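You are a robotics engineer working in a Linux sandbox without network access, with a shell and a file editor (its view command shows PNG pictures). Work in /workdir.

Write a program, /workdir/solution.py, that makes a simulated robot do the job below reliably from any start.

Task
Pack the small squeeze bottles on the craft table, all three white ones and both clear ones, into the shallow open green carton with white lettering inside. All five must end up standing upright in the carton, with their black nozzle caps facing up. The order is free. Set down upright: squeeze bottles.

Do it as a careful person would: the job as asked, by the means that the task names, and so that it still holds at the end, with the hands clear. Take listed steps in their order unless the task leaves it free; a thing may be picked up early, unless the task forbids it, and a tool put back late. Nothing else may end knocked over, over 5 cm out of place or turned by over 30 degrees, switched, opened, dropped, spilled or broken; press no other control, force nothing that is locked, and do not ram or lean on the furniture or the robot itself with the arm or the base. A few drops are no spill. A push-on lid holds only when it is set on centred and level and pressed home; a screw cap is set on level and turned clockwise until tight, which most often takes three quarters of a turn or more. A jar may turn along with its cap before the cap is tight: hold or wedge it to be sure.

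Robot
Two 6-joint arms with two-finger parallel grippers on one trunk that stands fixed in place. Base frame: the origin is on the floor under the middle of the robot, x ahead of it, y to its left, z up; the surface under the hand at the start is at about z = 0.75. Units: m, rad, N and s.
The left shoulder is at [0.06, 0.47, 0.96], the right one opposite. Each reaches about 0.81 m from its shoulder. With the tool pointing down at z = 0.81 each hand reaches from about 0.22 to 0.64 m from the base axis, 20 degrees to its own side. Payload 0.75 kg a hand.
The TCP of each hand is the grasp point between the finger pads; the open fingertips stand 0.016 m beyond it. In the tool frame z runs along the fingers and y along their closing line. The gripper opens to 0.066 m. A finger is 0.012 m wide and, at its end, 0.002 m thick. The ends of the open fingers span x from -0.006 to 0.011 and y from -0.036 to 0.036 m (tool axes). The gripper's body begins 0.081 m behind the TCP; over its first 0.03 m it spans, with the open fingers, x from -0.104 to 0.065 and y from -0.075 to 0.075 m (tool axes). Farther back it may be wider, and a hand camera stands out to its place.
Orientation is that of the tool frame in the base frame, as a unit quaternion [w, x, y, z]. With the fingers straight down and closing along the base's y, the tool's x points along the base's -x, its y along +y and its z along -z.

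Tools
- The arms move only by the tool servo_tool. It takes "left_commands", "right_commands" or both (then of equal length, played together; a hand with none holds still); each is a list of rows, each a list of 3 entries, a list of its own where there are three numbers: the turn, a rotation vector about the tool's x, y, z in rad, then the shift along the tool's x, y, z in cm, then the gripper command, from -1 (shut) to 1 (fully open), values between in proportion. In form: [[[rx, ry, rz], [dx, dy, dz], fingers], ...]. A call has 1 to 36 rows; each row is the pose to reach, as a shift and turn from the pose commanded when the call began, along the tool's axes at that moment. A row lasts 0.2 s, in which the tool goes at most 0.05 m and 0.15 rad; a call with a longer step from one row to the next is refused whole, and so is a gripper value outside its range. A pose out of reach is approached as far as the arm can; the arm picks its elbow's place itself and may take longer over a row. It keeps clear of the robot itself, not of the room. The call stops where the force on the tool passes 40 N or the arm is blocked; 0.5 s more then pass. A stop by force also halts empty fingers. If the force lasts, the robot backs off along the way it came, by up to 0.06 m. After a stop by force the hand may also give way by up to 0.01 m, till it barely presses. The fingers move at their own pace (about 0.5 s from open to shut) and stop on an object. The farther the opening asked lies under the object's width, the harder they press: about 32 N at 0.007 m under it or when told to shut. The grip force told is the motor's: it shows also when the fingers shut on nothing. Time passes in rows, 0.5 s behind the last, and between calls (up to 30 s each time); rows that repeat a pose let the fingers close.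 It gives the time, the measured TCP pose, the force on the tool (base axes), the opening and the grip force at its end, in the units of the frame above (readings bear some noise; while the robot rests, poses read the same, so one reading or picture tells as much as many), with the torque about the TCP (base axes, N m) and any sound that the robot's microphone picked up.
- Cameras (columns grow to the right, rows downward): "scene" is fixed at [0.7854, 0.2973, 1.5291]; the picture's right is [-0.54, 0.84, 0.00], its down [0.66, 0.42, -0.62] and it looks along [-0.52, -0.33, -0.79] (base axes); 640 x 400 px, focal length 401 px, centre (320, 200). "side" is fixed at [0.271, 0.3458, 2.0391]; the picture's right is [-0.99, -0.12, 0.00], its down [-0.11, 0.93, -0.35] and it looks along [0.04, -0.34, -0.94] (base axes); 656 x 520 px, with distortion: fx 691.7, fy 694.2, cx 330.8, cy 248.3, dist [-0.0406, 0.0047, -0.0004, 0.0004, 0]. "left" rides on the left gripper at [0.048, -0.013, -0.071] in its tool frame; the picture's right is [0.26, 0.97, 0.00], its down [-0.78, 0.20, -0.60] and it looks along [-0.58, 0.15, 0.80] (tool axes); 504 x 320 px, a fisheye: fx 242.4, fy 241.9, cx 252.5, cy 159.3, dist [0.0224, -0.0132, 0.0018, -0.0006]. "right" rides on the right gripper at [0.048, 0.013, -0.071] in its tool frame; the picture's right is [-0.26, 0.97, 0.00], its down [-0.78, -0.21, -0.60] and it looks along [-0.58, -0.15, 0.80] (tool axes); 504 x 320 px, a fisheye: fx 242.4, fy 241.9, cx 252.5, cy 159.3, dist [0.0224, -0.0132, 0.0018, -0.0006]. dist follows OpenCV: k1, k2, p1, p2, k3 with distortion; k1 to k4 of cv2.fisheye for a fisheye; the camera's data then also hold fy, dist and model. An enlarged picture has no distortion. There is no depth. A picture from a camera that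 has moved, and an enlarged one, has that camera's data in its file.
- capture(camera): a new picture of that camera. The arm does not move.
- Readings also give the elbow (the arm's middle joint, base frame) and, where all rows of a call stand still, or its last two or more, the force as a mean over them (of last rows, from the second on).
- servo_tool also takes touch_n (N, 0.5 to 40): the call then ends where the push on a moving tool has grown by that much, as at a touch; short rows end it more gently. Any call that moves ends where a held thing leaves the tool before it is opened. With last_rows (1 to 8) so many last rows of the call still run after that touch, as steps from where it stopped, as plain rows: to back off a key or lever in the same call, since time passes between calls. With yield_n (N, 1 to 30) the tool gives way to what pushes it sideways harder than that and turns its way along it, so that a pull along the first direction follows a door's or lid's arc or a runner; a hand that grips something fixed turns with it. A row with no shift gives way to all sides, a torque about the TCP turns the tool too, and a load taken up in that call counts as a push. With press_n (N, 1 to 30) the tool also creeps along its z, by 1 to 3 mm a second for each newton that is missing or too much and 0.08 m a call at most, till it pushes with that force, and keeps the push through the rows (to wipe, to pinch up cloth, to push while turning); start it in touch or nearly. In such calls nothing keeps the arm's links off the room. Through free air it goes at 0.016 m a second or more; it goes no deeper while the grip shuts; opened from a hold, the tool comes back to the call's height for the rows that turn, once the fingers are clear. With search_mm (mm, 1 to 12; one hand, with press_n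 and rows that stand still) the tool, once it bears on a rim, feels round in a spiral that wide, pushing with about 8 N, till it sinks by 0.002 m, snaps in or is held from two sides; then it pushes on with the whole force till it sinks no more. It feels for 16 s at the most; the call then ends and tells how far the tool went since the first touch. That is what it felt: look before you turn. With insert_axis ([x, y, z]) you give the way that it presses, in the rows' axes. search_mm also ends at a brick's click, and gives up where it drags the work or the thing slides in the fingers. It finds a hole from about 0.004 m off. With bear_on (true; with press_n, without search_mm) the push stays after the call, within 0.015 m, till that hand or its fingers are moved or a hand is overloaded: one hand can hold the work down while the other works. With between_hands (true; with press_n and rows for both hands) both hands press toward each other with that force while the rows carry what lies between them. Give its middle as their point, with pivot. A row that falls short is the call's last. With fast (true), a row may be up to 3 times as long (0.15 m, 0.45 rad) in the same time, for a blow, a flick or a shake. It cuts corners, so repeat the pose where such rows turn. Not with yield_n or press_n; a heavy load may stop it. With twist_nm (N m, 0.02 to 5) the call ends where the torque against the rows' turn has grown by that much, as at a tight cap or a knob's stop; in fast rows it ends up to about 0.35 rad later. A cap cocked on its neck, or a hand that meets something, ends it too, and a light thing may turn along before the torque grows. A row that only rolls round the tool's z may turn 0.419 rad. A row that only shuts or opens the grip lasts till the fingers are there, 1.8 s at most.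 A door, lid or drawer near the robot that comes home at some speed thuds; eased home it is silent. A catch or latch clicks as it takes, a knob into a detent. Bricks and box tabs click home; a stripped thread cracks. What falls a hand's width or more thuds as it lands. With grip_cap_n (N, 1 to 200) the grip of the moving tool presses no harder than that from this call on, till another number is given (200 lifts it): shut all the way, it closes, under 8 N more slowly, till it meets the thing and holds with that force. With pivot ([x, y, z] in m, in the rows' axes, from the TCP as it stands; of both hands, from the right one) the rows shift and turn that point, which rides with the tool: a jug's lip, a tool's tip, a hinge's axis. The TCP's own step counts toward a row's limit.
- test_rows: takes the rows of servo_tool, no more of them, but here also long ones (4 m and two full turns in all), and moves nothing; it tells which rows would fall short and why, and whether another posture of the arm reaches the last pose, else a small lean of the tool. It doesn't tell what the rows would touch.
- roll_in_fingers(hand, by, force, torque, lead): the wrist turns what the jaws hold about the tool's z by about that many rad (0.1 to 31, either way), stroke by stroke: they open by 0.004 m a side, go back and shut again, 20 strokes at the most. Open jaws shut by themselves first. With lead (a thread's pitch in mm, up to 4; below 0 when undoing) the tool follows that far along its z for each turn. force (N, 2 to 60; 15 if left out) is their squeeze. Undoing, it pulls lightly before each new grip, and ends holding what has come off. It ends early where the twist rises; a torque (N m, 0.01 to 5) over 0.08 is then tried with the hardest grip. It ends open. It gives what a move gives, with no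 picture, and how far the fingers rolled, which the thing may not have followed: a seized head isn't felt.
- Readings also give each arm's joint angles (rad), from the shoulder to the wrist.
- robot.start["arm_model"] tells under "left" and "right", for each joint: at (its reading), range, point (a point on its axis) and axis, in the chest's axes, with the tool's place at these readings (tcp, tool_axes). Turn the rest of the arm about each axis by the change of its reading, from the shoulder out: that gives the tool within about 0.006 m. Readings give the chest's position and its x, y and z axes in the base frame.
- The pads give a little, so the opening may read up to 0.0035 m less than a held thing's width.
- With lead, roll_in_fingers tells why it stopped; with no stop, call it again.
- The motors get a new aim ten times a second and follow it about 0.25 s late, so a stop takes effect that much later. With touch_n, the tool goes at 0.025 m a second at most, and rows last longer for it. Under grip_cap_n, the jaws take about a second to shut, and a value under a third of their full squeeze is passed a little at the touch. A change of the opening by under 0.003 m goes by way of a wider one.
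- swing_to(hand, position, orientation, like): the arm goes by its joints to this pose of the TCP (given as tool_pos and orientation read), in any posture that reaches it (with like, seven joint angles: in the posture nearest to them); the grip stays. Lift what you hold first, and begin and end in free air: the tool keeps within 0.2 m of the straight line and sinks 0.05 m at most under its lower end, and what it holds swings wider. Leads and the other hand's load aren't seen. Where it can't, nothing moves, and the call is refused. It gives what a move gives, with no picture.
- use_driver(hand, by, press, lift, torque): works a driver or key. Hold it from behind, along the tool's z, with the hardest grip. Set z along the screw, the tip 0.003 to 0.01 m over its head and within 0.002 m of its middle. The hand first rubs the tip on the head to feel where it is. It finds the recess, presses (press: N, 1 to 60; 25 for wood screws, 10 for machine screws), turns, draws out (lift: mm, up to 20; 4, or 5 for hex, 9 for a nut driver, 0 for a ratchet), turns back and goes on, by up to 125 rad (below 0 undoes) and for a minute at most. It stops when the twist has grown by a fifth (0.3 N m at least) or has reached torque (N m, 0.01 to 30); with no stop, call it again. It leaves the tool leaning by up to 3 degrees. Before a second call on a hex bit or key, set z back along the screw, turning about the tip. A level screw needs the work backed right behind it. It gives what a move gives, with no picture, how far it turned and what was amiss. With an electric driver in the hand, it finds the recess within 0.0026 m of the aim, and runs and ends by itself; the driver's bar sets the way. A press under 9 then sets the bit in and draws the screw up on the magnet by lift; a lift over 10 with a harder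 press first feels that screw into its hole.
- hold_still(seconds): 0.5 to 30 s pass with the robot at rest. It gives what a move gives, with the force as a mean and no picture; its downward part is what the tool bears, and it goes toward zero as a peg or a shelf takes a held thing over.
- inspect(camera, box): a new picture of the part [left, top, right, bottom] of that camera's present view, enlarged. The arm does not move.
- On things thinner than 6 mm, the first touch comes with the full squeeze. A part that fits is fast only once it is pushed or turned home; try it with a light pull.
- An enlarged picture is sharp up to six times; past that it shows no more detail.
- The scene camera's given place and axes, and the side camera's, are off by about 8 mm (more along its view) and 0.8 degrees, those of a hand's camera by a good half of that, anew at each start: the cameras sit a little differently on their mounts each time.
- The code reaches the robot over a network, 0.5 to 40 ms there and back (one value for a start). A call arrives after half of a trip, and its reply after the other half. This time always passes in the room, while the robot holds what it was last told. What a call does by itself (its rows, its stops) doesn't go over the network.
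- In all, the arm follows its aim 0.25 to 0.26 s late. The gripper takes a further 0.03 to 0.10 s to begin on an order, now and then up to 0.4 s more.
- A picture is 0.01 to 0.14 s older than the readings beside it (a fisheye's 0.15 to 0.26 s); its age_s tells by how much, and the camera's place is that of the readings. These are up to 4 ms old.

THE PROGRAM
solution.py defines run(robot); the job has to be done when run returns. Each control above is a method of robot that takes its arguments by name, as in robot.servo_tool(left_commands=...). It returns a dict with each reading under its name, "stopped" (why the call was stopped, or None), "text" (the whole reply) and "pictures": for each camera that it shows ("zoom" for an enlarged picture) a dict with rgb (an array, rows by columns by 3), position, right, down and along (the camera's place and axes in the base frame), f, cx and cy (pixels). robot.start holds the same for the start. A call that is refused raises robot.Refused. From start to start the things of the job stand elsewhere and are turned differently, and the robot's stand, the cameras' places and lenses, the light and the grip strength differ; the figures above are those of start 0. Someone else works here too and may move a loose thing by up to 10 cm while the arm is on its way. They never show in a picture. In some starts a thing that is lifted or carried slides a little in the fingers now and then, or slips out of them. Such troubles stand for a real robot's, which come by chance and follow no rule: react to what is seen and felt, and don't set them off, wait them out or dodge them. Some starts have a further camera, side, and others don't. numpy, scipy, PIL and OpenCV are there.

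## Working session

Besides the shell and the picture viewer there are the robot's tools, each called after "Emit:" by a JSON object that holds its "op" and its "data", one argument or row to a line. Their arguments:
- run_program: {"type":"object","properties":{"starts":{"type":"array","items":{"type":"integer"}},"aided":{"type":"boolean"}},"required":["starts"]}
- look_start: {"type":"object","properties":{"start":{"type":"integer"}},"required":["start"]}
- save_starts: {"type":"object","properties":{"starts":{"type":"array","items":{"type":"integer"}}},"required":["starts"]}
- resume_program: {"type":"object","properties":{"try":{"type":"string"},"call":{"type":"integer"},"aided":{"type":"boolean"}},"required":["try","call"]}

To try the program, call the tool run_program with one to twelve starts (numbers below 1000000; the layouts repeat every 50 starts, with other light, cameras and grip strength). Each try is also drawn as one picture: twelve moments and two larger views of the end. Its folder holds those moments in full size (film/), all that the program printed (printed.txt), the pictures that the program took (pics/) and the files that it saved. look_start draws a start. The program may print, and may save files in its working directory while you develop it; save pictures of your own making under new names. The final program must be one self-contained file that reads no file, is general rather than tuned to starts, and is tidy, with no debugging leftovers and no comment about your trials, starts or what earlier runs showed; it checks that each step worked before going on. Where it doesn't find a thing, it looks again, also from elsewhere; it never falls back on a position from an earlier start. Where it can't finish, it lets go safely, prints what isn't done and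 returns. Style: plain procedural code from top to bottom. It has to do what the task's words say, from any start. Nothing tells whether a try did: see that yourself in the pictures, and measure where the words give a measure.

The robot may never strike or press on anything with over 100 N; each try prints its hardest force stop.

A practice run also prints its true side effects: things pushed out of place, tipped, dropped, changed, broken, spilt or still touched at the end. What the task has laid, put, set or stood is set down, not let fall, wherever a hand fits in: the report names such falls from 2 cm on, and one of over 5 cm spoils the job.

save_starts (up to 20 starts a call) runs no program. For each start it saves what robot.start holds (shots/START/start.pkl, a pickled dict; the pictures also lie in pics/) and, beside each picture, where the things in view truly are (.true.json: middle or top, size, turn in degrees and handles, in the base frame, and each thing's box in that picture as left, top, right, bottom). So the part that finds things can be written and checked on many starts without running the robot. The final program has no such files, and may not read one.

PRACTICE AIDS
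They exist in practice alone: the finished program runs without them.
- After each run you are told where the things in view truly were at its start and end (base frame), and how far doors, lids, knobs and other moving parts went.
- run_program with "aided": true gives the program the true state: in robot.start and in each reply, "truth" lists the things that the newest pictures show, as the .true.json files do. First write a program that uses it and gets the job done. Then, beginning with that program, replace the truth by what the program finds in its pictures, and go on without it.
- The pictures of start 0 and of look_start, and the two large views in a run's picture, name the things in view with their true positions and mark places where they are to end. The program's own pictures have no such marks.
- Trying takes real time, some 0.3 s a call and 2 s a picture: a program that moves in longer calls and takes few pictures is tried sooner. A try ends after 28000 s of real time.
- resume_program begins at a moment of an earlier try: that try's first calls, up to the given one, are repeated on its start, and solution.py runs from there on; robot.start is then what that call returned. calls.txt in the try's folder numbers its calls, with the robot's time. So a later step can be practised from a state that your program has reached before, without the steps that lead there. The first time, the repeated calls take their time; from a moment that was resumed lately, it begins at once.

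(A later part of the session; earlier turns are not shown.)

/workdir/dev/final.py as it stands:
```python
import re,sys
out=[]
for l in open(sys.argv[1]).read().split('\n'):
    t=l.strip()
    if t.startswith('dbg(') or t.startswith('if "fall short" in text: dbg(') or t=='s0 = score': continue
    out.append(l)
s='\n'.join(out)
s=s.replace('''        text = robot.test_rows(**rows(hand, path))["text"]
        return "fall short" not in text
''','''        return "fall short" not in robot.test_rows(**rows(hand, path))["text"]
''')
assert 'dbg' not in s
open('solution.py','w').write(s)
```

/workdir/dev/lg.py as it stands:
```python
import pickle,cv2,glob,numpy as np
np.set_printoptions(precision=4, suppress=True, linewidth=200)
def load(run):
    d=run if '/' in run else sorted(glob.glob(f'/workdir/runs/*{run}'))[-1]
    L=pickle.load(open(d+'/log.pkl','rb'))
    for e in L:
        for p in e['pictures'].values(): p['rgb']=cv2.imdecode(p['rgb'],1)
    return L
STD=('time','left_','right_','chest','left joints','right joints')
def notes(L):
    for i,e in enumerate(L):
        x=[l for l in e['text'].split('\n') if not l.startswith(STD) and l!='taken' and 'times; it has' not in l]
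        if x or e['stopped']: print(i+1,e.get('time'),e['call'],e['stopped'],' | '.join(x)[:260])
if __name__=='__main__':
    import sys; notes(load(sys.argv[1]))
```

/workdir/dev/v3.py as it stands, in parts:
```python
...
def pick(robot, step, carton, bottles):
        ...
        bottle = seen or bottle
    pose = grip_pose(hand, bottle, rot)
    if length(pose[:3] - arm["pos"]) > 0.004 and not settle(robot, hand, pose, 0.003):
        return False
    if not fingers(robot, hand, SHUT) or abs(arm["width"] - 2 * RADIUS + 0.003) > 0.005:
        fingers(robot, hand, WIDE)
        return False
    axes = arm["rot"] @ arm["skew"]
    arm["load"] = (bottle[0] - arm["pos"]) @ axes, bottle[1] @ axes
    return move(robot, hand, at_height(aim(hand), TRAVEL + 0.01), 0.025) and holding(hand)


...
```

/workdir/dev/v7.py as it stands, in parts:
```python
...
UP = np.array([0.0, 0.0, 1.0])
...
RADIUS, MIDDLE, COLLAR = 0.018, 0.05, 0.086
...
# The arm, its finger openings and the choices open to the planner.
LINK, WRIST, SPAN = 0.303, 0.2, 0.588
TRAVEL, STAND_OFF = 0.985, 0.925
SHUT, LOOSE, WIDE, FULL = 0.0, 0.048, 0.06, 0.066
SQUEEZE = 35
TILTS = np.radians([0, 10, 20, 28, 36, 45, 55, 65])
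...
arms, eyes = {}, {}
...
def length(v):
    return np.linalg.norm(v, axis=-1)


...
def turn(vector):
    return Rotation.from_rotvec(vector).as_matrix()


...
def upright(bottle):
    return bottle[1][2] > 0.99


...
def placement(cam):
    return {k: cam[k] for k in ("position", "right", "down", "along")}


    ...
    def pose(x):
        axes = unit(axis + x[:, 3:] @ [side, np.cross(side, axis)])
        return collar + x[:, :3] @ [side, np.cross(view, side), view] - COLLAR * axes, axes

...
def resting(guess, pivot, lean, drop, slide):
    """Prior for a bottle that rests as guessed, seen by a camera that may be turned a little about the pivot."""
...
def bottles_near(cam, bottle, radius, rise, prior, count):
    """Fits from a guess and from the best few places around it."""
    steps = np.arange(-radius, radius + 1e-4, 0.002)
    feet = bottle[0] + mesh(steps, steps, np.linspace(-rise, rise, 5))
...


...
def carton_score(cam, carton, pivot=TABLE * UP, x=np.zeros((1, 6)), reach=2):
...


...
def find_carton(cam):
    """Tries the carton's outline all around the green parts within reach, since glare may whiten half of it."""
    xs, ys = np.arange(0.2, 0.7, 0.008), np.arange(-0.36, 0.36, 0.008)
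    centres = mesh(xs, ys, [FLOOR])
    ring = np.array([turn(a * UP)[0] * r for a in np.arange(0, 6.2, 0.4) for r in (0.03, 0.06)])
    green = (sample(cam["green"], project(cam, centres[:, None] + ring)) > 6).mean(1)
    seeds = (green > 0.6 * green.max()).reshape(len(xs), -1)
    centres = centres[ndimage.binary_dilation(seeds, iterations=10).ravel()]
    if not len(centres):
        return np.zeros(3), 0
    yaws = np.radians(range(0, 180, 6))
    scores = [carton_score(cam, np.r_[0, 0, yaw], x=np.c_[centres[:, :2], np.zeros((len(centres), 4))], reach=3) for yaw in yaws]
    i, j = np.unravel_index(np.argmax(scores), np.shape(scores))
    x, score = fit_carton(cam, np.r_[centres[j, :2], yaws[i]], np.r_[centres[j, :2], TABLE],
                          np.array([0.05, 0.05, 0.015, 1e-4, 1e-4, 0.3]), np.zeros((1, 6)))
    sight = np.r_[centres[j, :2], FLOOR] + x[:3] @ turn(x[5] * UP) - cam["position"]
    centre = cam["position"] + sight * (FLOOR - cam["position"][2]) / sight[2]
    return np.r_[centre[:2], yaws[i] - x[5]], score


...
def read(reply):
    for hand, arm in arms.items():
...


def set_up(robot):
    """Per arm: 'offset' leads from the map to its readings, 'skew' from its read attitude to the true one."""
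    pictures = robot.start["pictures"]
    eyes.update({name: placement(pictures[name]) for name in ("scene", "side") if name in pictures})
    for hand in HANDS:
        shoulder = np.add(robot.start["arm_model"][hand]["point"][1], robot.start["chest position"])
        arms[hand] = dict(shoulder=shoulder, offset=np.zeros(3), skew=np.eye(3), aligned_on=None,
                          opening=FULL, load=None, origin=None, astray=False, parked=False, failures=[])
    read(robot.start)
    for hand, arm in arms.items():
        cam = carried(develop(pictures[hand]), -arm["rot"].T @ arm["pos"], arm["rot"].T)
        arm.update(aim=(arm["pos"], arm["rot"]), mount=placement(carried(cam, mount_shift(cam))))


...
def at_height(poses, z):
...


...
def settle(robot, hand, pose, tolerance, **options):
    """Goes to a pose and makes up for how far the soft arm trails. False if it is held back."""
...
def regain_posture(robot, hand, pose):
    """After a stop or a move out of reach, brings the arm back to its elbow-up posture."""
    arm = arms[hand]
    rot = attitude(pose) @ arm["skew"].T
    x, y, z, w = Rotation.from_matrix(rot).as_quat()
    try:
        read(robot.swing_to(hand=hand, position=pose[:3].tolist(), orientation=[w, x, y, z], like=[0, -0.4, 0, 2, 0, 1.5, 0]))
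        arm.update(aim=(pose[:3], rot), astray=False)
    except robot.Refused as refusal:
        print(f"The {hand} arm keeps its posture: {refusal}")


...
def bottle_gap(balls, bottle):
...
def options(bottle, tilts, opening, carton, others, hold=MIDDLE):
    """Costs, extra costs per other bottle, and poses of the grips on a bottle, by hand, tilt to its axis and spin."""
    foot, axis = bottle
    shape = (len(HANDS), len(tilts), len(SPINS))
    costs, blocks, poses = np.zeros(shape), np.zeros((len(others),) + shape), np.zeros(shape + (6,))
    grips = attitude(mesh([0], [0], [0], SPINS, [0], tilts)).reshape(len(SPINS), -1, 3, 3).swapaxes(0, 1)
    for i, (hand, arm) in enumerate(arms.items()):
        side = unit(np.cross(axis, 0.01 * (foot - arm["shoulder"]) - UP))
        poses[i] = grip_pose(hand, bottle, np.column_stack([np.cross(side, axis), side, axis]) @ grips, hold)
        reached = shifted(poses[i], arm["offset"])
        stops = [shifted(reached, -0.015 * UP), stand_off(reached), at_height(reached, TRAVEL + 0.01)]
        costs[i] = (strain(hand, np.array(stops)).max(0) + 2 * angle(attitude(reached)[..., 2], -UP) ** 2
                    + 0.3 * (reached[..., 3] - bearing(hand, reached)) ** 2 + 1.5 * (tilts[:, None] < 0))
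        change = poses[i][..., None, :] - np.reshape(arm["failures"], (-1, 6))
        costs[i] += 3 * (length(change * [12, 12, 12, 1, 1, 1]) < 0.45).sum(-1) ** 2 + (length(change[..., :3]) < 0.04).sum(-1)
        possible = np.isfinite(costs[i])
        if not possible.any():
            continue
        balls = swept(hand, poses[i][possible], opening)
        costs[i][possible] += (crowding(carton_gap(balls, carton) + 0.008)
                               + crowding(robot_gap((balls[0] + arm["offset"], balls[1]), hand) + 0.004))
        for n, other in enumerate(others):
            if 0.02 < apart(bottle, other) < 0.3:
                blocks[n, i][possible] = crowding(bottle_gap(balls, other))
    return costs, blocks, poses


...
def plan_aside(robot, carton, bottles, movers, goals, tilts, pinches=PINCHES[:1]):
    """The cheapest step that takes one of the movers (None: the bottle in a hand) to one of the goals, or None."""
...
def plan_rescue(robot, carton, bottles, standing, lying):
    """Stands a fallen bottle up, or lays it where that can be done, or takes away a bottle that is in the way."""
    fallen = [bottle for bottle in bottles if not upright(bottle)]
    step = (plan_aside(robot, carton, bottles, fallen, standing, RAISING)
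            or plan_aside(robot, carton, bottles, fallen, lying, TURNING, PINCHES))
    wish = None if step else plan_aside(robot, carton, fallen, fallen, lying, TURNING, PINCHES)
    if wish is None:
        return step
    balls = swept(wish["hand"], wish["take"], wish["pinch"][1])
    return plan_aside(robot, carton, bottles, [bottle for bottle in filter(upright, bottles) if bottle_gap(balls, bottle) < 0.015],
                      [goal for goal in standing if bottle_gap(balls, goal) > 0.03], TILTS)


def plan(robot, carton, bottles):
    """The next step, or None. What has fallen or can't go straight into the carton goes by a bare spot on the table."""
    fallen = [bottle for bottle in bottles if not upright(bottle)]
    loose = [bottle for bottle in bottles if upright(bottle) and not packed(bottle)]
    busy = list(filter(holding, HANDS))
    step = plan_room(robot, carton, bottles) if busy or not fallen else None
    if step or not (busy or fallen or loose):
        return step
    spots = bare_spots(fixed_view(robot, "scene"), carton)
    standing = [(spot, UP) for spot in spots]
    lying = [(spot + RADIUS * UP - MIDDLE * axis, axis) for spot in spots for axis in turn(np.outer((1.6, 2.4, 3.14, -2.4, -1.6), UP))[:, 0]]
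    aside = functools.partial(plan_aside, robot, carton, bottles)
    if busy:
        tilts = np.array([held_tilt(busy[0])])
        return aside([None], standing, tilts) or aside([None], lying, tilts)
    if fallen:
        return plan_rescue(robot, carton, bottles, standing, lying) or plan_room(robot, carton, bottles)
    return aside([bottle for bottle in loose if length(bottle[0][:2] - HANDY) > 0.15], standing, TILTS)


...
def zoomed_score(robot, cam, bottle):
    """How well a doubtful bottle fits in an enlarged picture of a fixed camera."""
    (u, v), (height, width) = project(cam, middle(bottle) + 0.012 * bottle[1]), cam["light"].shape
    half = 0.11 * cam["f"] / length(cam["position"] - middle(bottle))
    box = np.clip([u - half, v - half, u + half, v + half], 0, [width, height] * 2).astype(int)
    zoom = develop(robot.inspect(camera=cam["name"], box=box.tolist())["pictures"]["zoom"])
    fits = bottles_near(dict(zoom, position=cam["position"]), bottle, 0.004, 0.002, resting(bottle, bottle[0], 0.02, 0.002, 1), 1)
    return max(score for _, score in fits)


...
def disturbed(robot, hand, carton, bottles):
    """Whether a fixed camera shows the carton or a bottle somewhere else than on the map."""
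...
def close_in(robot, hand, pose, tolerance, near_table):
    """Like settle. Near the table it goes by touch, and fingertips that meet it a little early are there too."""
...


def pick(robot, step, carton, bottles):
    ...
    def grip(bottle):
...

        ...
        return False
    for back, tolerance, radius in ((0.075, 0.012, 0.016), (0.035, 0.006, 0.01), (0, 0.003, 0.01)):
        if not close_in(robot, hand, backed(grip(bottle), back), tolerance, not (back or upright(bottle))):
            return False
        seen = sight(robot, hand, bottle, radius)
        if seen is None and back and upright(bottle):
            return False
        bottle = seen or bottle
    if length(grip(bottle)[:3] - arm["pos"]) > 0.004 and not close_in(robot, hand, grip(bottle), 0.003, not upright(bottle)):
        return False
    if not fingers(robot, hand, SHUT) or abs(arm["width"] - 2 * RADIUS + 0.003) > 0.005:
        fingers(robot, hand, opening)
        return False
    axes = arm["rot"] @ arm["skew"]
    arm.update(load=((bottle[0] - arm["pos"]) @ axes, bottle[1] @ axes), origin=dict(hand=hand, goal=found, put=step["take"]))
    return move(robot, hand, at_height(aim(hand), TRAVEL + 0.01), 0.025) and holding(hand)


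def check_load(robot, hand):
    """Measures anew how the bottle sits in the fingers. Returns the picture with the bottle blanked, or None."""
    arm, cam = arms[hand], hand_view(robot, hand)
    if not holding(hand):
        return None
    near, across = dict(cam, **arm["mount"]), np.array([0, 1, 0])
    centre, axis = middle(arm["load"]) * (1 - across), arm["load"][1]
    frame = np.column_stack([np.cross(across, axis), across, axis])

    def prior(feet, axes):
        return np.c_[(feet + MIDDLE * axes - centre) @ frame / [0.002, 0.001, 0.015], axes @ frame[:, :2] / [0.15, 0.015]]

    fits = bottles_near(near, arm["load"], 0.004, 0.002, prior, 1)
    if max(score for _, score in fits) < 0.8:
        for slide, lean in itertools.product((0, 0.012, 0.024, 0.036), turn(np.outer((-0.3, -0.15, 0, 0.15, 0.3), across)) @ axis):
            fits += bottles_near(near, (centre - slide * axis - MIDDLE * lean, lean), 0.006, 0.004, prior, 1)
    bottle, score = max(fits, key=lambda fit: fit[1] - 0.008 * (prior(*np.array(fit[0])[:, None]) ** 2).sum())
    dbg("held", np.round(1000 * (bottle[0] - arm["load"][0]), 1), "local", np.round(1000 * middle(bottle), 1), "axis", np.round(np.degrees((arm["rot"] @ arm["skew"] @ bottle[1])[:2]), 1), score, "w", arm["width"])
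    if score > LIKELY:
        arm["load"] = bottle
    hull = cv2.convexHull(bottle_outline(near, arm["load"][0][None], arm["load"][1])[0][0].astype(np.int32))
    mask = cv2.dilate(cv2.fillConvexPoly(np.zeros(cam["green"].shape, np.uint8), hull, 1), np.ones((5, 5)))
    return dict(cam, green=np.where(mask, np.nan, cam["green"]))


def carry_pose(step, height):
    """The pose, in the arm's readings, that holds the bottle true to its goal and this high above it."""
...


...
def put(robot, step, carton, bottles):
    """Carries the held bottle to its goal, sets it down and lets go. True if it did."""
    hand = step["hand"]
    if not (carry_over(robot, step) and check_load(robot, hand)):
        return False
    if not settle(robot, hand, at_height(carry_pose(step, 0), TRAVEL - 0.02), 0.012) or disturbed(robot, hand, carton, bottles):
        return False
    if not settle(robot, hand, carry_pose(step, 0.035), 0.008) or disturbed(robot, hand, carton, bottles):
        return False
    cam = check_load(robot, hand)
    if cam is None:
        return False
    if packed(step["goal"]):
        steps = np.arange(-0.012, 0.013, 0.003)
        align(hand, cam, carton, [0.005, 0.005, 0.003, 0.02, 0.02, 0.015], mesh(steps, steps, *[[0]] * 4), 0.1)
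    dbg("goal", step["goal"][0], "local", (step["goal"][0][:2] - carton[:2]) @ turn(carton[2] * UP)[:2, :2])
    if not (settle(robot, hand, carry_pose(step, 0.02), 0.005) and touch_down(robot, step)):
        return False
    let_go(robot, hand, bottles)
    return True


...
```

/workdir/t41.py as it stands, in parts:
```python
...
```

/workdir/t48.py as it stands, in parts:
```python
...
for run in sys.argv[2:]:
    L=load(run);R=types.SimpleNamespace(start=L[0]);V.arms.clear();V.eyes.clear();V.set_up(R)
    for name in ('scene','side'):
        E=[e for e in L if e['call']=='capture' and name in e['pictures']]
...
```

```bash
cd /workdir && python - <<'E'
p='dev/v7.py';s=open(p).read()
def rep(a,b):
    global s
    assert s.count(a)==1,(s.count(a),a);s=s.replace(a,b)
rep('''    yaws = np.radians(range(0, 180, 6))
    scores = [carton_score(cam, np.r_[0, 0, yaw], x=np.c_[centres[:, :2], np.zeros((len(centres), 4))], reach=3) for yaw in yaws]
''','''    yaws, shifts = np.radians(range(0, 180, 6)), np.c_[centres[:, :2], np.zeros((len(centres), 4))]
    scores = [carton_score(cam, np.r_[0, 0, yaw], x=shifts, reach=3) for yaw in yaws]
''')
rep('''like=[0, -0.4, 0, 2, 0, 1.5, 0]))''','''like=ELBOW_UP))''')
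rep('''LINK, WRIST, SPAN = 0.303, 0.2, 0.588
''','''LINK, WRIST, SPAN = 0.303, 0.2, 0.588
ELBOW_UP = [0, -0.4, 0, 2, 0, 1.5, 0]
''')
rep('''        costs[i] += 3 * (length(change * [12, 12, 12, 1, 1, 1]) < 0.45).sum(-1) ** 2 + (length(change[..., :3]) < 0.04).sum(-1)
''','''        same_grip, same_place = length(change * [12, 12, 12, 1, 1, 1]) < 0.45, length(change[..., :3]) < 0.04
        costs[i] += 3 * same_grip.sum(-1) ** 2 + same_place.sum(-1)
''')
rep('''    return plan_aside(robot, carton, bottles, [bottle for bottle in filter(upright, bottles) if bottle_gap(balls, bottle) < 0.015],
                      [goal for goal in standing if bottle_gap(balls, goal) > 0.03], TILTS)
''','''    blocking = [bottle for bottle in filter(upright, bottles) if bottle_gap(balls, bottle) < 0.015]
    out_of_the_way = [goal for goal in standing if bottle_gap(balls, goal) > 0.03]
    return plan_aside(robot, carton, bottles, blocking, out_of_the_way, TILTS)
''')
rep('''    lying = [(spot + RADIUS * UP - MIDDLE * axis, axis) for spot in spots for axis in turn(np.outer((1.6, 2.4, 3.14, -2.4, -1.6), UP))[:, 0]]
''','''    directions = turn(np.outer((1.6, 2.4, 3.14, -2.4, -1.6), UP))[:, 0]
    lying = [(spot + RADIUS * UP - MIDDLE * axis, axis) for spot in spots for axis in directions]
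''')
rep('''    fits = bottles_near(dict(zoom, position=cam["position"]), bottle, 0.004, 0.002, resting(bottle, bottle[0], 0.02, 0.002, 1), 1)
''','''    prior = resting(bottle, bottle[0], 0.02, 0.002, 1)
    fits = bottles_near(dict(zoom, position=cam["position"]), bottle, 0.004, 0.002, prior, 1)
''')
rep('''    if length(grip(bottle)[:3] - arm["pos"]) > 0.004 and not close_in(robot, hand, grip(bottle), 0.003, not upright(bottle)):
''','''    pose = grip(bottle)
    if length(pose[:3] - arm["pos"]) > 0.004 and not close_in(robot, hand, pose, 0.003, not upright(bottle)):
''')
rep('''    arm.update(load=((bottle[0] - arm["pos"]) @ axes, bottle[1] @ axes), origin=dict(hand=hand, goal=found, put=step["take"]))
''','''    arm["load"] = (bottle[0] - arm["pos"]) @ axes, bottle[1] @ axes
    arm["origin"] = dict(hand=hand, goal=found, put=step["take"])
''')
rep('''        for slide, lean in itertools.product((0, 0.012, 0.024, 0.036), turn(np.outer((-0.3, -0.15, 0, 0.15, 0.3), across)) @ axis):
''','''        leans = turn(np.outer((-0.3, -0.15, 0, 0.15, 0.3), across)) @ axis
        for slide, lean in itertools.product((0, 0.012, 0.024, 0.036), leans):
''')
rep('''    if not settle(robot, hand, at_height(carry_pose(step, 0), TRAVEL - 0.02), 0.012) or disturbed(robot, hand, carton, bottles):
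        return False
    if not settle(robot, hand, carry_pose(step, 0.035), 0.008) or disturbed(robot, hand, carton, bottles):
        return False
''','''    for pose, tolerance in ((at_height(carry_pose(step, 0), TRAVEL - 0.02), 0.012), (carry_pose(step, 0.035), 0.008)):
        if not settle(robot, hand, pose, tolerance) or disturbed(robot, hand, carton, bottles):
            return False
''')
open(p,'w').write(s)
E
python dev/final.py dev/v7.py && python -c "import solution" && cp solution.py dev/final_v7.py; export OMP_NUM_THREADS=1; python t41.py dev/v7.py 018_start516 017_start559 | grep packed; sed -n 1,60p solution.py
```

```text
  packed 5 of 5
  packed 5 of 5
"""Packs the five squeeze bottles upright into the shallow green carton.

A fixed camera maps the table before every step, which also checks the step before. The hand cameras guide
each grasp and set-down. A pose is [x, y, z, heading, bank, tilt]; a bottle is a pair (foot, axis).
"""
import functools
import itertools

import cv2
import numpy as np
from scipy import ndimage
from scipy.optimize import least_squares
from scipy.spatial.transform import Rotation

UP = np.array([0.0, 0.0, 1.0])
HANDS = ("left", "right")
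BOTTLES = 5
ROUNDS = 30

# Heights and sizes of the table, the carton (half length, half width) and a bottle, and the lean at which it falls.
TABLE, FLOOR, RIM = 0.75, 0.774, 0.786
CARTON = np.array([0.109, 0.0735])
RADIUS, MIDDLE, COLLAR = 0.018, 0.05, 0.086
TIPPING = np.radians(22)

# The arm, its finger openings and the choices open to the planner.
LINK, WRIST, SPAN = 0.303, 0.2, 0.588
ELBOW_UP = [0, -0.4, 0, 2, 0, 1.5, 0]
TRAVEL, STAND_OFF = 0.985, 0.925
SHUT, LOOSE, WIDE, FULL = 0.0, 0.048, 0.06, 0.066
SQUEEZE = 35
TILTS = np.radians([0, 10, 20, 28, 36, 45, 55, 65])
RAISING, TURNING = np.radians([-55, -45, 45, 55, 65]), np.radians([-105, -90, -75, -60, 60, 75, 90, 105, 120])
PINCHES = [(hold, opening) for hold in (MIDDLE, 0.035, 0.018, 0.06) for opening in (WIDE, LOOSE)]
SPINS = np.radians(np.arange(-180, 180, 15))
SLOTS = np.array(list(itertools.product(np.linspace(-0.069, 0.069, 7), (-0.033, 0, 0.033))))
SLOPES = (0, 0.28, 0.55, 0.8, 1.05)
TOO_COSTLY, LEFT_OUT = 45.0, 250.0
HANDY = np.array([0.36, 0.0])
LOOKOUTS = np.array([(x, y, TABLE) for y in (0.1, -0.1, 0.34, -0.34) for x in (0.32, 0.56)])

# A bottle's silhouette (radius, height, rounding, slope, part) and the two rims of its black cap.
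LOWER, CAP, UPPER, NOZZLE, BODY = range(5)
PROFILE = [(11.5, 81, 0, 0, CAP), (11.5, 85, 0, 0, CAP), (11.5, 89, 0, 0, CAP), (11.5, 90, 4.4, 30, CAP),
           (11.5, 90, 4.4, 50, CAP), (5.3, 104, 0, 8, NOZZLE), (4.8, 110, 0, 8, NOZZLE), (3.2, 117, 0, 12, NOZZLE),
           (18, 65, 13, 15, BODY), *[(18, z, 0, 0, BODY) for z in (8, 20, 32, 44, 54, 62)],
           *[(18, 2.2, 2.2, slope, BODY) for slope in (-30, -55, -78)]]
CONTOUR = np.array([(r / 1e3, z / 1e3, rounding / 1e3, np.radians(90 + side * (slope - 90)), part)
                    for r, z, rounding, slope, part in PROFILE for side in (1, -1)]).T
ARCS = np.array([(0.01135, 0.078, np.radians(a), 1, LOWER) for a in range(-66, 67, 22)]
                + [(0.0069, 0.0945, np.radians(a), -1, UPPER) for a in range(-50, 51, 25)]).T
PART = np.r_[CONTOUR[4], ARCS[4]]

# Points along the carton's walls, and the way that each wall faces.
WALLS, FACING = np.array([(n + t * n[::-1], n) for n in np.array([(1, 0), (-1, 0), (0, 1), (0, -1)])
                          for t in np.linspace(-0.92, 0.92, 10 if n[0] else 14)]).transpose(1, 0, 2)

# Scores that a fitted outline needs.
SURE, LIKELY, FAINT = 0.72, 0.6, 0.42
```

```bash
cd /workdir && python - <<'E'
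p='dev/v7.py';s=open(p).read()
a='''    eyes.update({name: placement(pictures[name])'''
assert s.count(a)==1
s=s.replace(a,'    eyes.clear()\n'+a)
open(p,'w').write(s)
E
python dev/final.py dev/v7.py && python -c "import solution" && cp solution.py dev/final_v7.py; grep -c "" solution.py; grep -n "open(\|pickle\|truth" solution.py
```

```text
1211
```

Emit:
{"op": "run_program", "data": {
  "starts": [20,21,22,23,24,25]
}}

```text
start 20: the program ran to its end; ended at 364 s after 248 calls; force stops 0; side effects: none; picture: runs/024_start20/film.png
truly, at the start (base frame, m): white squeeze bottle middle [0.416, -0.299, 0.794], turned -89.0 degrees; green paint carton middle [0.41, 0.007, 0.768], turned 10.0 degrees; clear squeeze bottle middle [0.492, 0.168, 0.794], turned -30.0 degrees; white squeeze bottle middle [0.368, -0.164, 0.794], turned 84.0 degrees; white squeeze bottle middle [0.284, 0.307, 0.794], turned -100.0 degrees; clear squeeze bottle middle [0.238, -0.108, 0.794], turned -171.0 degrees; nozzle cap middle [0.368, -0.164, 0.85], turned 84.0 degrees; nozzle cap middle [0.416, -0.299, 0.85], turned -89.0 degrees; nozzle cap middle [0.492, 0.168, 0.85], turned -30.0 degrees; nozzle cap middle [0.238, -0.108, 0.85], turned -171.0 degrees; nozzle cap middle [0.284, 0.307, 0.85], turned -100.0 degrees; spare palette middle [0.555, -0.315, 0.756], turned 180.0 degrees; work card middle [0.53, 0.27, 0.75], turned -90.0 degrees; dial middle [0.5, -0.47, 0.798], turned to 0.0 degrees (shut 0.0, open 355.0); kitchen timer middle [0.5, -0.47, 0.767], turned -90.0 degrees; rubber stamp middle [0.64, 0.25, 0.786], turned -90.0 degrees
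truly, at the end (base frame, m): white squeeze bottle middle [0.484, -0.011, 0.818], turned -117.0 degrees; green paint carton middle [0.411, 0.007, 0.768], turned 10.0 degrees; clear squeeze bottle middle [0.451, 0.042, 0.818], turned -42.0 degrees; white squeeze bottle middle [0.418, -0.023, 0.818], turned 44.0 degrees; white squeeze bottle middle [0.341, 0.024, 0.818], turned -167.0 degrees; clear squeeze bottle middle [0.355, -0.031, 0.818], turned -148.0 degrees; stoneware jar middle [0.505, -0.62, 0.802], turned 180.0 degrees
truly, parts that move: dial turns from 0 (shut) to 355 (open) degrees: 0 at the start, 0 to 0 on the way, 0 at the end; dryer switch slides from 0 (shut) to 12 (open) mm: -0 at the start, -0 to -0 on the way, -0 at the end
All 5 bottles stand upright in the carton.

start 21: the program ran to its end; ended at 353 s after 239 calls; force stops 0; side effects: none; picture: runs/024_start21/film.png
truly, at the start (base frame, m): white squeeze bottle middle [0.361, -0.23, 0.794], turned -69.0 degrees; green paint carton middle [0.43, 0.0, 0.768], turned -90.0 degrees; clear squeeze bottle middle [0.507, 0.175, 0.794], turned -59.0 degrees; white squeeze bottle middle [0.36, -0.298, 0.794], turned 157.0 degrees; white squeeze bottle middle [0.212, 0.267, 0.794], turned 149.0 degrees; clear squeeze bottle middle [0.321, -0.007, 0.794], turned -90.0 degrees; nozzle cap middle [0.361, -0.23, 0.85], turned -69.0 degrees; nozzle cap middle [0.321, -0.007, 0.85], turned -90.0 degrees; nozzle cap middle [0.36, -0.298, 0.85], turned 157.0 degrees; nozzle cap middle [0.507, 0.175, 0.85], turned -59.0 degrees; nozzle cap middle [0.212, 0.267, 0.85], turned 149.0 degrees; work card middle [0.48, 0.27, 0.75], turned -90.0 degrees; spare palette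 middle [0.505, -0.315, 0.756], turned 180.0 degrees; rubber stamp middle [0.59, 0.25, 0.786], turned -90.0 degrees; blue ink pad middle [0.632, 0.145, 0.756], turned -90.0 degrees; dial middle [0.45, -0.47, 0.798], turned to 0.0 degrees (shut 0.0, open 355.0)
truly, at the end (base frame, m): white squeeze bottle middle [0.4, -0.068, 0.818], turned -89.0 degrees; green paint carton middle [0.431, 0.0, 0.768], turned -90.0 degrees; clear squeeze bottle middle [0.465, 0.067, 0.818], turned -87.0 degrees; white squeeze bottle middle [0.467, -0.067, 0.818], turned 114.0 degrees; white squeeze bottle middle [0.436, -0.011, 0.818], turned -108.0 degrees; clear squeeze bottle middle [0.403, 0.067, 0.818], turned -94.0 degrees; stoneware jar middle [0.455, -0.62, 0.802], turned 180.0 degrees; hair dryer plug middle [0.475, 0.5, 0.802], turned 0.0 degrees; dial middle [0.45, -0.47, 0.798], turned to 0.0 degrees (shut 0.0, open 355.0)
truly, parts that move: dial turns from 0 (shut) to 355 (open) degrees: 0 at the start, 0 to 0 on the way, 0 at the end; dryer switch slides from 0 (shut) to 12 (open) mm: -0 at the start, -0 to -0 on the way, -0 at the end
All 5 bottles stand upright in the carton.

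start 22: the program ran to its end; ended at 310 s after 235 calls; force stops 0; side effects: none; picture: runs/024_start22/film.png
truly, at the start (base frame, m): white squeeze bottle middle [0.517, -0.196, 0.794], turned 6.0 degrees; green paint carton middle [0.5, -0.068, 0.768], turned -10.0 degrees; clear squeeze bottle middle [0.32, 0.135, 0.794], turned 29.0 degrees; white squeeze bottle middle [0.354, -0.257, 0.794], turned 57.0 degrees; white squeeze bottle middle [0.308, 0.269, 0.794], turned 103.0 degrees; clear squeeze bottle middle [0.322, -0.113, 0.794], turned 117.0 degrees; nozzle cap middle [0.32, 0.135, 0.85], turned 29.0 degrees; nozzle cap middle [0.354, -0.257, 0.85], turned 57.0 degrees; nozzle cap middle [0.322, -0.113, 0.85], turned 117.0 degrees; nozzle cap middle [0.308, 0.269, 0.85], turned 103.0 degrees; nozzle cap middle [0.517, -0.196, 0.85], turned 6.0 degrees; spare palette middle [0.505, -0.315, 0.756], turned 180.0 degrees; work card middle [0.48, 0.27, 0.75], turned -90.0 degrees; dial middle [0.45, -0.47, 0.798], turned to 0.0 degrees (shut 0.0, open 355.0); rubber stamp middle [0.59, 0.25, 0.786], turned -90.0 degrees; kitchen timer middle [0.45, -0.47, 0.767], turned -90.0 degrees
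truly, at the end (base frame, m): white squeeze bottle middle [0.564, -0.113, 0.818], turned -3.0 degrees; green paint carton middle [0.5, -0.068, 0.768], turned -10.0 degrees; clear squeeze bottle middle [0.533, -0.042, 0.818], turned 48.0 degrees; white squeeze bottle middle [0.43, -0.088, 0.818], turned 54.0 degrees; white squeeze bottle middle [0.44, -0.032, 0.818], turned 15.0 degrees; clear squeeze bottle middle [0.493, -0.1, 0.818], turned 58.0 degrees; stoneware jar middle [0.455, -0.62, 0.802], turned -180.0 degrees; dial middle [0.45, -0.47, 0.798], turned to 0.0 degrees (shut 0.0, open 355.0); hair dryer plug middle [0.475, 0.5, 0.802], turned 0.0 degrees; kitchen timer middle [0.45, -0.47, 0.767], turned -90.0 degrees; mug lid middle [0.583, -0.626, 0.88], turned -180.0 degrees
truly, parts that move: dial turns from 0 (shut) to 355 (open) degrees: 0 at the start, 0 to 0 on the way, 0 at the end; dryer fan turns from 0 (shut) to 360 (open) degrees: -0.1 at the start, -0.1 to -0.1 on the way, -0.1 at the end
All 5 bottles stand upright in the carton.

start 23: the program ran to its end; ended at 376 s after 250 calls; force stops 0; side effects: none; picture: runs/024_start23/film.png
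truly, at the start (base frame, m): white squeeze bottle middle [0.594, -0.19, 0.794], turned -57.0 degrees; green paint carton middle [0.568, -0.009, 0.768], turned -68.0 degrees; clear squeeze bottle middle [0.445, 0.249, 0.794], turned -126.0 degrees; white squeeze bottle middle [0.362, -0.26, 0.794], turned 40.0 degrees; white squeeze bottle middle [0.368, 0.129, 0.794], turned 87.0 degrees; clear squeeze bottle middle [0.351, -0.135, 0.794], turned -139.0 degrees; nozzle cap middle [0.362, -0.26, 0.85], turned 40.0 degrees; nozzle cap middle [0.351, -0.135, 0.85], turned -139.0 degrees; nozzle cap middle [0.368, 0.129, 0.85], turned 87.0 degrees; nozzle cap middle [0.445, 0.249, 0.85], turned -126.0 degrees; nozzle cap middle [0.594, -0.19, 0.85], turned -57.0 degrees; spare palette middle [0.655, -0.315, 0.756], turned 180.0 degrees; dial middle [0.6, -0.47, 0.798], turned to 0.0 degrees (shut 0.0, open 355.0); work card middle [0.63, 0.27, 0.75], turned -90.0 degrees; kitchen timer middle [0.6, -0.47, 0.767], turned -90.0 degrees
truly, at the end (base frame, m): white squeeze bottle middle [0.566, -0.083, 0.818], turned -15.0 degrees; green paint carton middle [0.569, -0.009, 0.768], turned -68.0 degrees; clear squeeze bottle middle [0.577, 0.066, 0.818], turned -89.0 degrees; white squeeze bottle middle [0.616, -0.046, 0.818], turned -44.0 degrees; white squeeze bottle middle [0.523, 0.037, 0.818], turned 151.0 degrees; clear squeeze bottle middle [0.542, -0.02, 0.818], turned 179.0 degrees
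truly, parts that move: dial turns from 0 (shut) to 355 (open) degrees: 0 at the start, 0 to 0 on the way, 0 at the end; dryer switch slides from 0 (shut) to 12 (open) mm: -0 at the start, -0 to -0 on the way, -0 at the end
All 5 bottles stand upright in the carton.

start 24: the program ran to its end; ended at 449 s after 260 calls; force stops 0; side effects: none; picture: runs/024_start24/film.png
truly, at the start (base frame, m): white squeeze bottle middle [0.55, -0.049, 0.794], turned 39.0 degrees; green paint carton middle [0.369, 0.089, 0.768], turned -89.0 degrees; clear squeeze bottle middle [0.499, 0.245, 0.794], turned 1.0 degrees; white squeeze bottle middle [0.25, -0.16, 0.794], turned 107.0 degrees; white squeeze bottle middle [0.232, 0.361, 0.794], turned 13.0 degrees; clear squeeze bottle middle [0.374, -0.106, 0.794], turned 38.0 degrees; nozzle cap middle [0.499, 0.245, 0.85], turned 1.0 degrees; nozzle cap middle [0.232, 0.361, 0.85], turned 13.0 degrees; work card middle [0.48, 0.37, 0.75], turned -90.0 degrees; stoneware jar middle [0.455, -0.52, 0.802], turned -180.0 degrees; mug lid middle [0.583, -0.526, 0.88], turned -180.0 degrees; rubber stamp middle [0.59, 0.35, 0.786], turned -90.0 degrees; bottle cap middle [0.673, -0.573, 0.959], turned 168.0 degrees; small painted cloth middle [0.535, -0.762, 0.751], its own corners [[0.675, -0.705, 0.75], [0.43, -0.653, 0.751], [0.395, -0.819, 0.75], [0.64, -0.871, 0.75]], 100% lying open; hair dryer cord middle [0.554, 0.49, 0.769]; white travel mug middle [0.583, -0.526, 0.813], turned -180.0 degrees
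truly, at the end (base frame, m): white squeeze bottle middle [0.371, 0.089, 0.818], turned 73.0 degrees; green paint carton middle [0.37, 0.089, 0.768], turned -89.0 degrees; clear squeeze bottle middle [0.349, 0.15, 0.818], turned 16.0 degrees; white squeeze bottle middle [0.405, 0.02, 0.818], turned 74.0 degrees; white squeeze bottle middle [0.397, 0.159, 0.818], turned -31.0 degrees; clear squeeze bottle middle [0.338, 0.02, 0.818], turned -2.0 degrees; used round brush middle [0.21, -1.001, 0.841], turned -180.0 degrees; hair dryer plug middle [0.475, 0.6, 0.802], turned 0.0 degrees; used filbert brush middle [0.212, -1.019, 0.836], turned 180.0 degrees; stoneware jar middle [0.455, -0.52, 0.802], turned -180.0 degrees; brown brush pot middle [0.23, -1.01, 0.802], turned 180.0 degrees
truly, parts that move: dial turns from 0 (shut) to 355 (open) degrees: 0 at the start, 0 to 0 on the way, 0 at the end; dryer switch slides from 0 (shut) to 12 (open) mm: -0 at the start, -0 to -0 on the way, -0 at the end
All 5 bottles stand upright in the carton.

start 25: the program ran to its end; ended at 325 s after 247 calls; force stops 0; side effects: none; picture: runs/024_start25/film.png
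truly, at the start (base frame, m): white squeeze bottle middle [0.446, -0.063, 0.794], turned -146.0 degrees; green paint carton middle [0.56, 0.112, 0.768], turned 13.0 degrees; clear squeeze bottle middle [0.444, 0.36, 0.794], turned -86.0 degrees; white squeeze bottle middle [0.327, -0.162, 0.794], turned -63.0 degrees; white squeeze bottle middle [0.328, 0.36, 0.794], turned 80.0 degrees; clear squeeze bottle middle [0.292, -0.073, 0.794], turned 7.0 degrees; nozzle cap middle [0.292, -0.073, 0.85], turned 7.0 degrees; nozzle cap middle [0.328, 0.36, 0.85], turned 80.0 degrees; nozzle cap middle [0.327, -0.162, 0.85], turned -63.0 degrees; nozzle cap middle [0.444, 0.36, 0.85], turned -86.0 degrees; nozzle cap middle [0.446, -0.063, 0.85], turned -146.0 degrees; work card middle [0.58, 0.32, 0.75], turned -90.0 degrees
truly, at the end (base frame, m): white squeeze bottle middle [0.593, 0.084, 0.818], turned -127.0 degrees; green paint carton middle [0.561, 0.111, 0.768], turned 13.0 degrees; clear squeeze bottle middle [0.485, 0.121, 0.818], turned -58.0 degrees; white squeeze bottle middle [0.621, 0.16, 0.818], turned -54.0 degrees; white squeeze bottle middle [0.551, 0.14, 0.818], turned 22.0 degrees; clear squeeze bottle middle [0.504, 0.06, 0.818], turned 31.0 degrees
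truly, parts that move: dial turns from 0 (shut) to 355 (open) degrees: 0 at the start, 0 to 0 on the way, 0 at the end; dryer switch slides from 0 (shut) to 12 (open) mm: -0 at the start, -0 to -0 on the way, -0 at the end
All 5 bottles stand upright in the carton.
```

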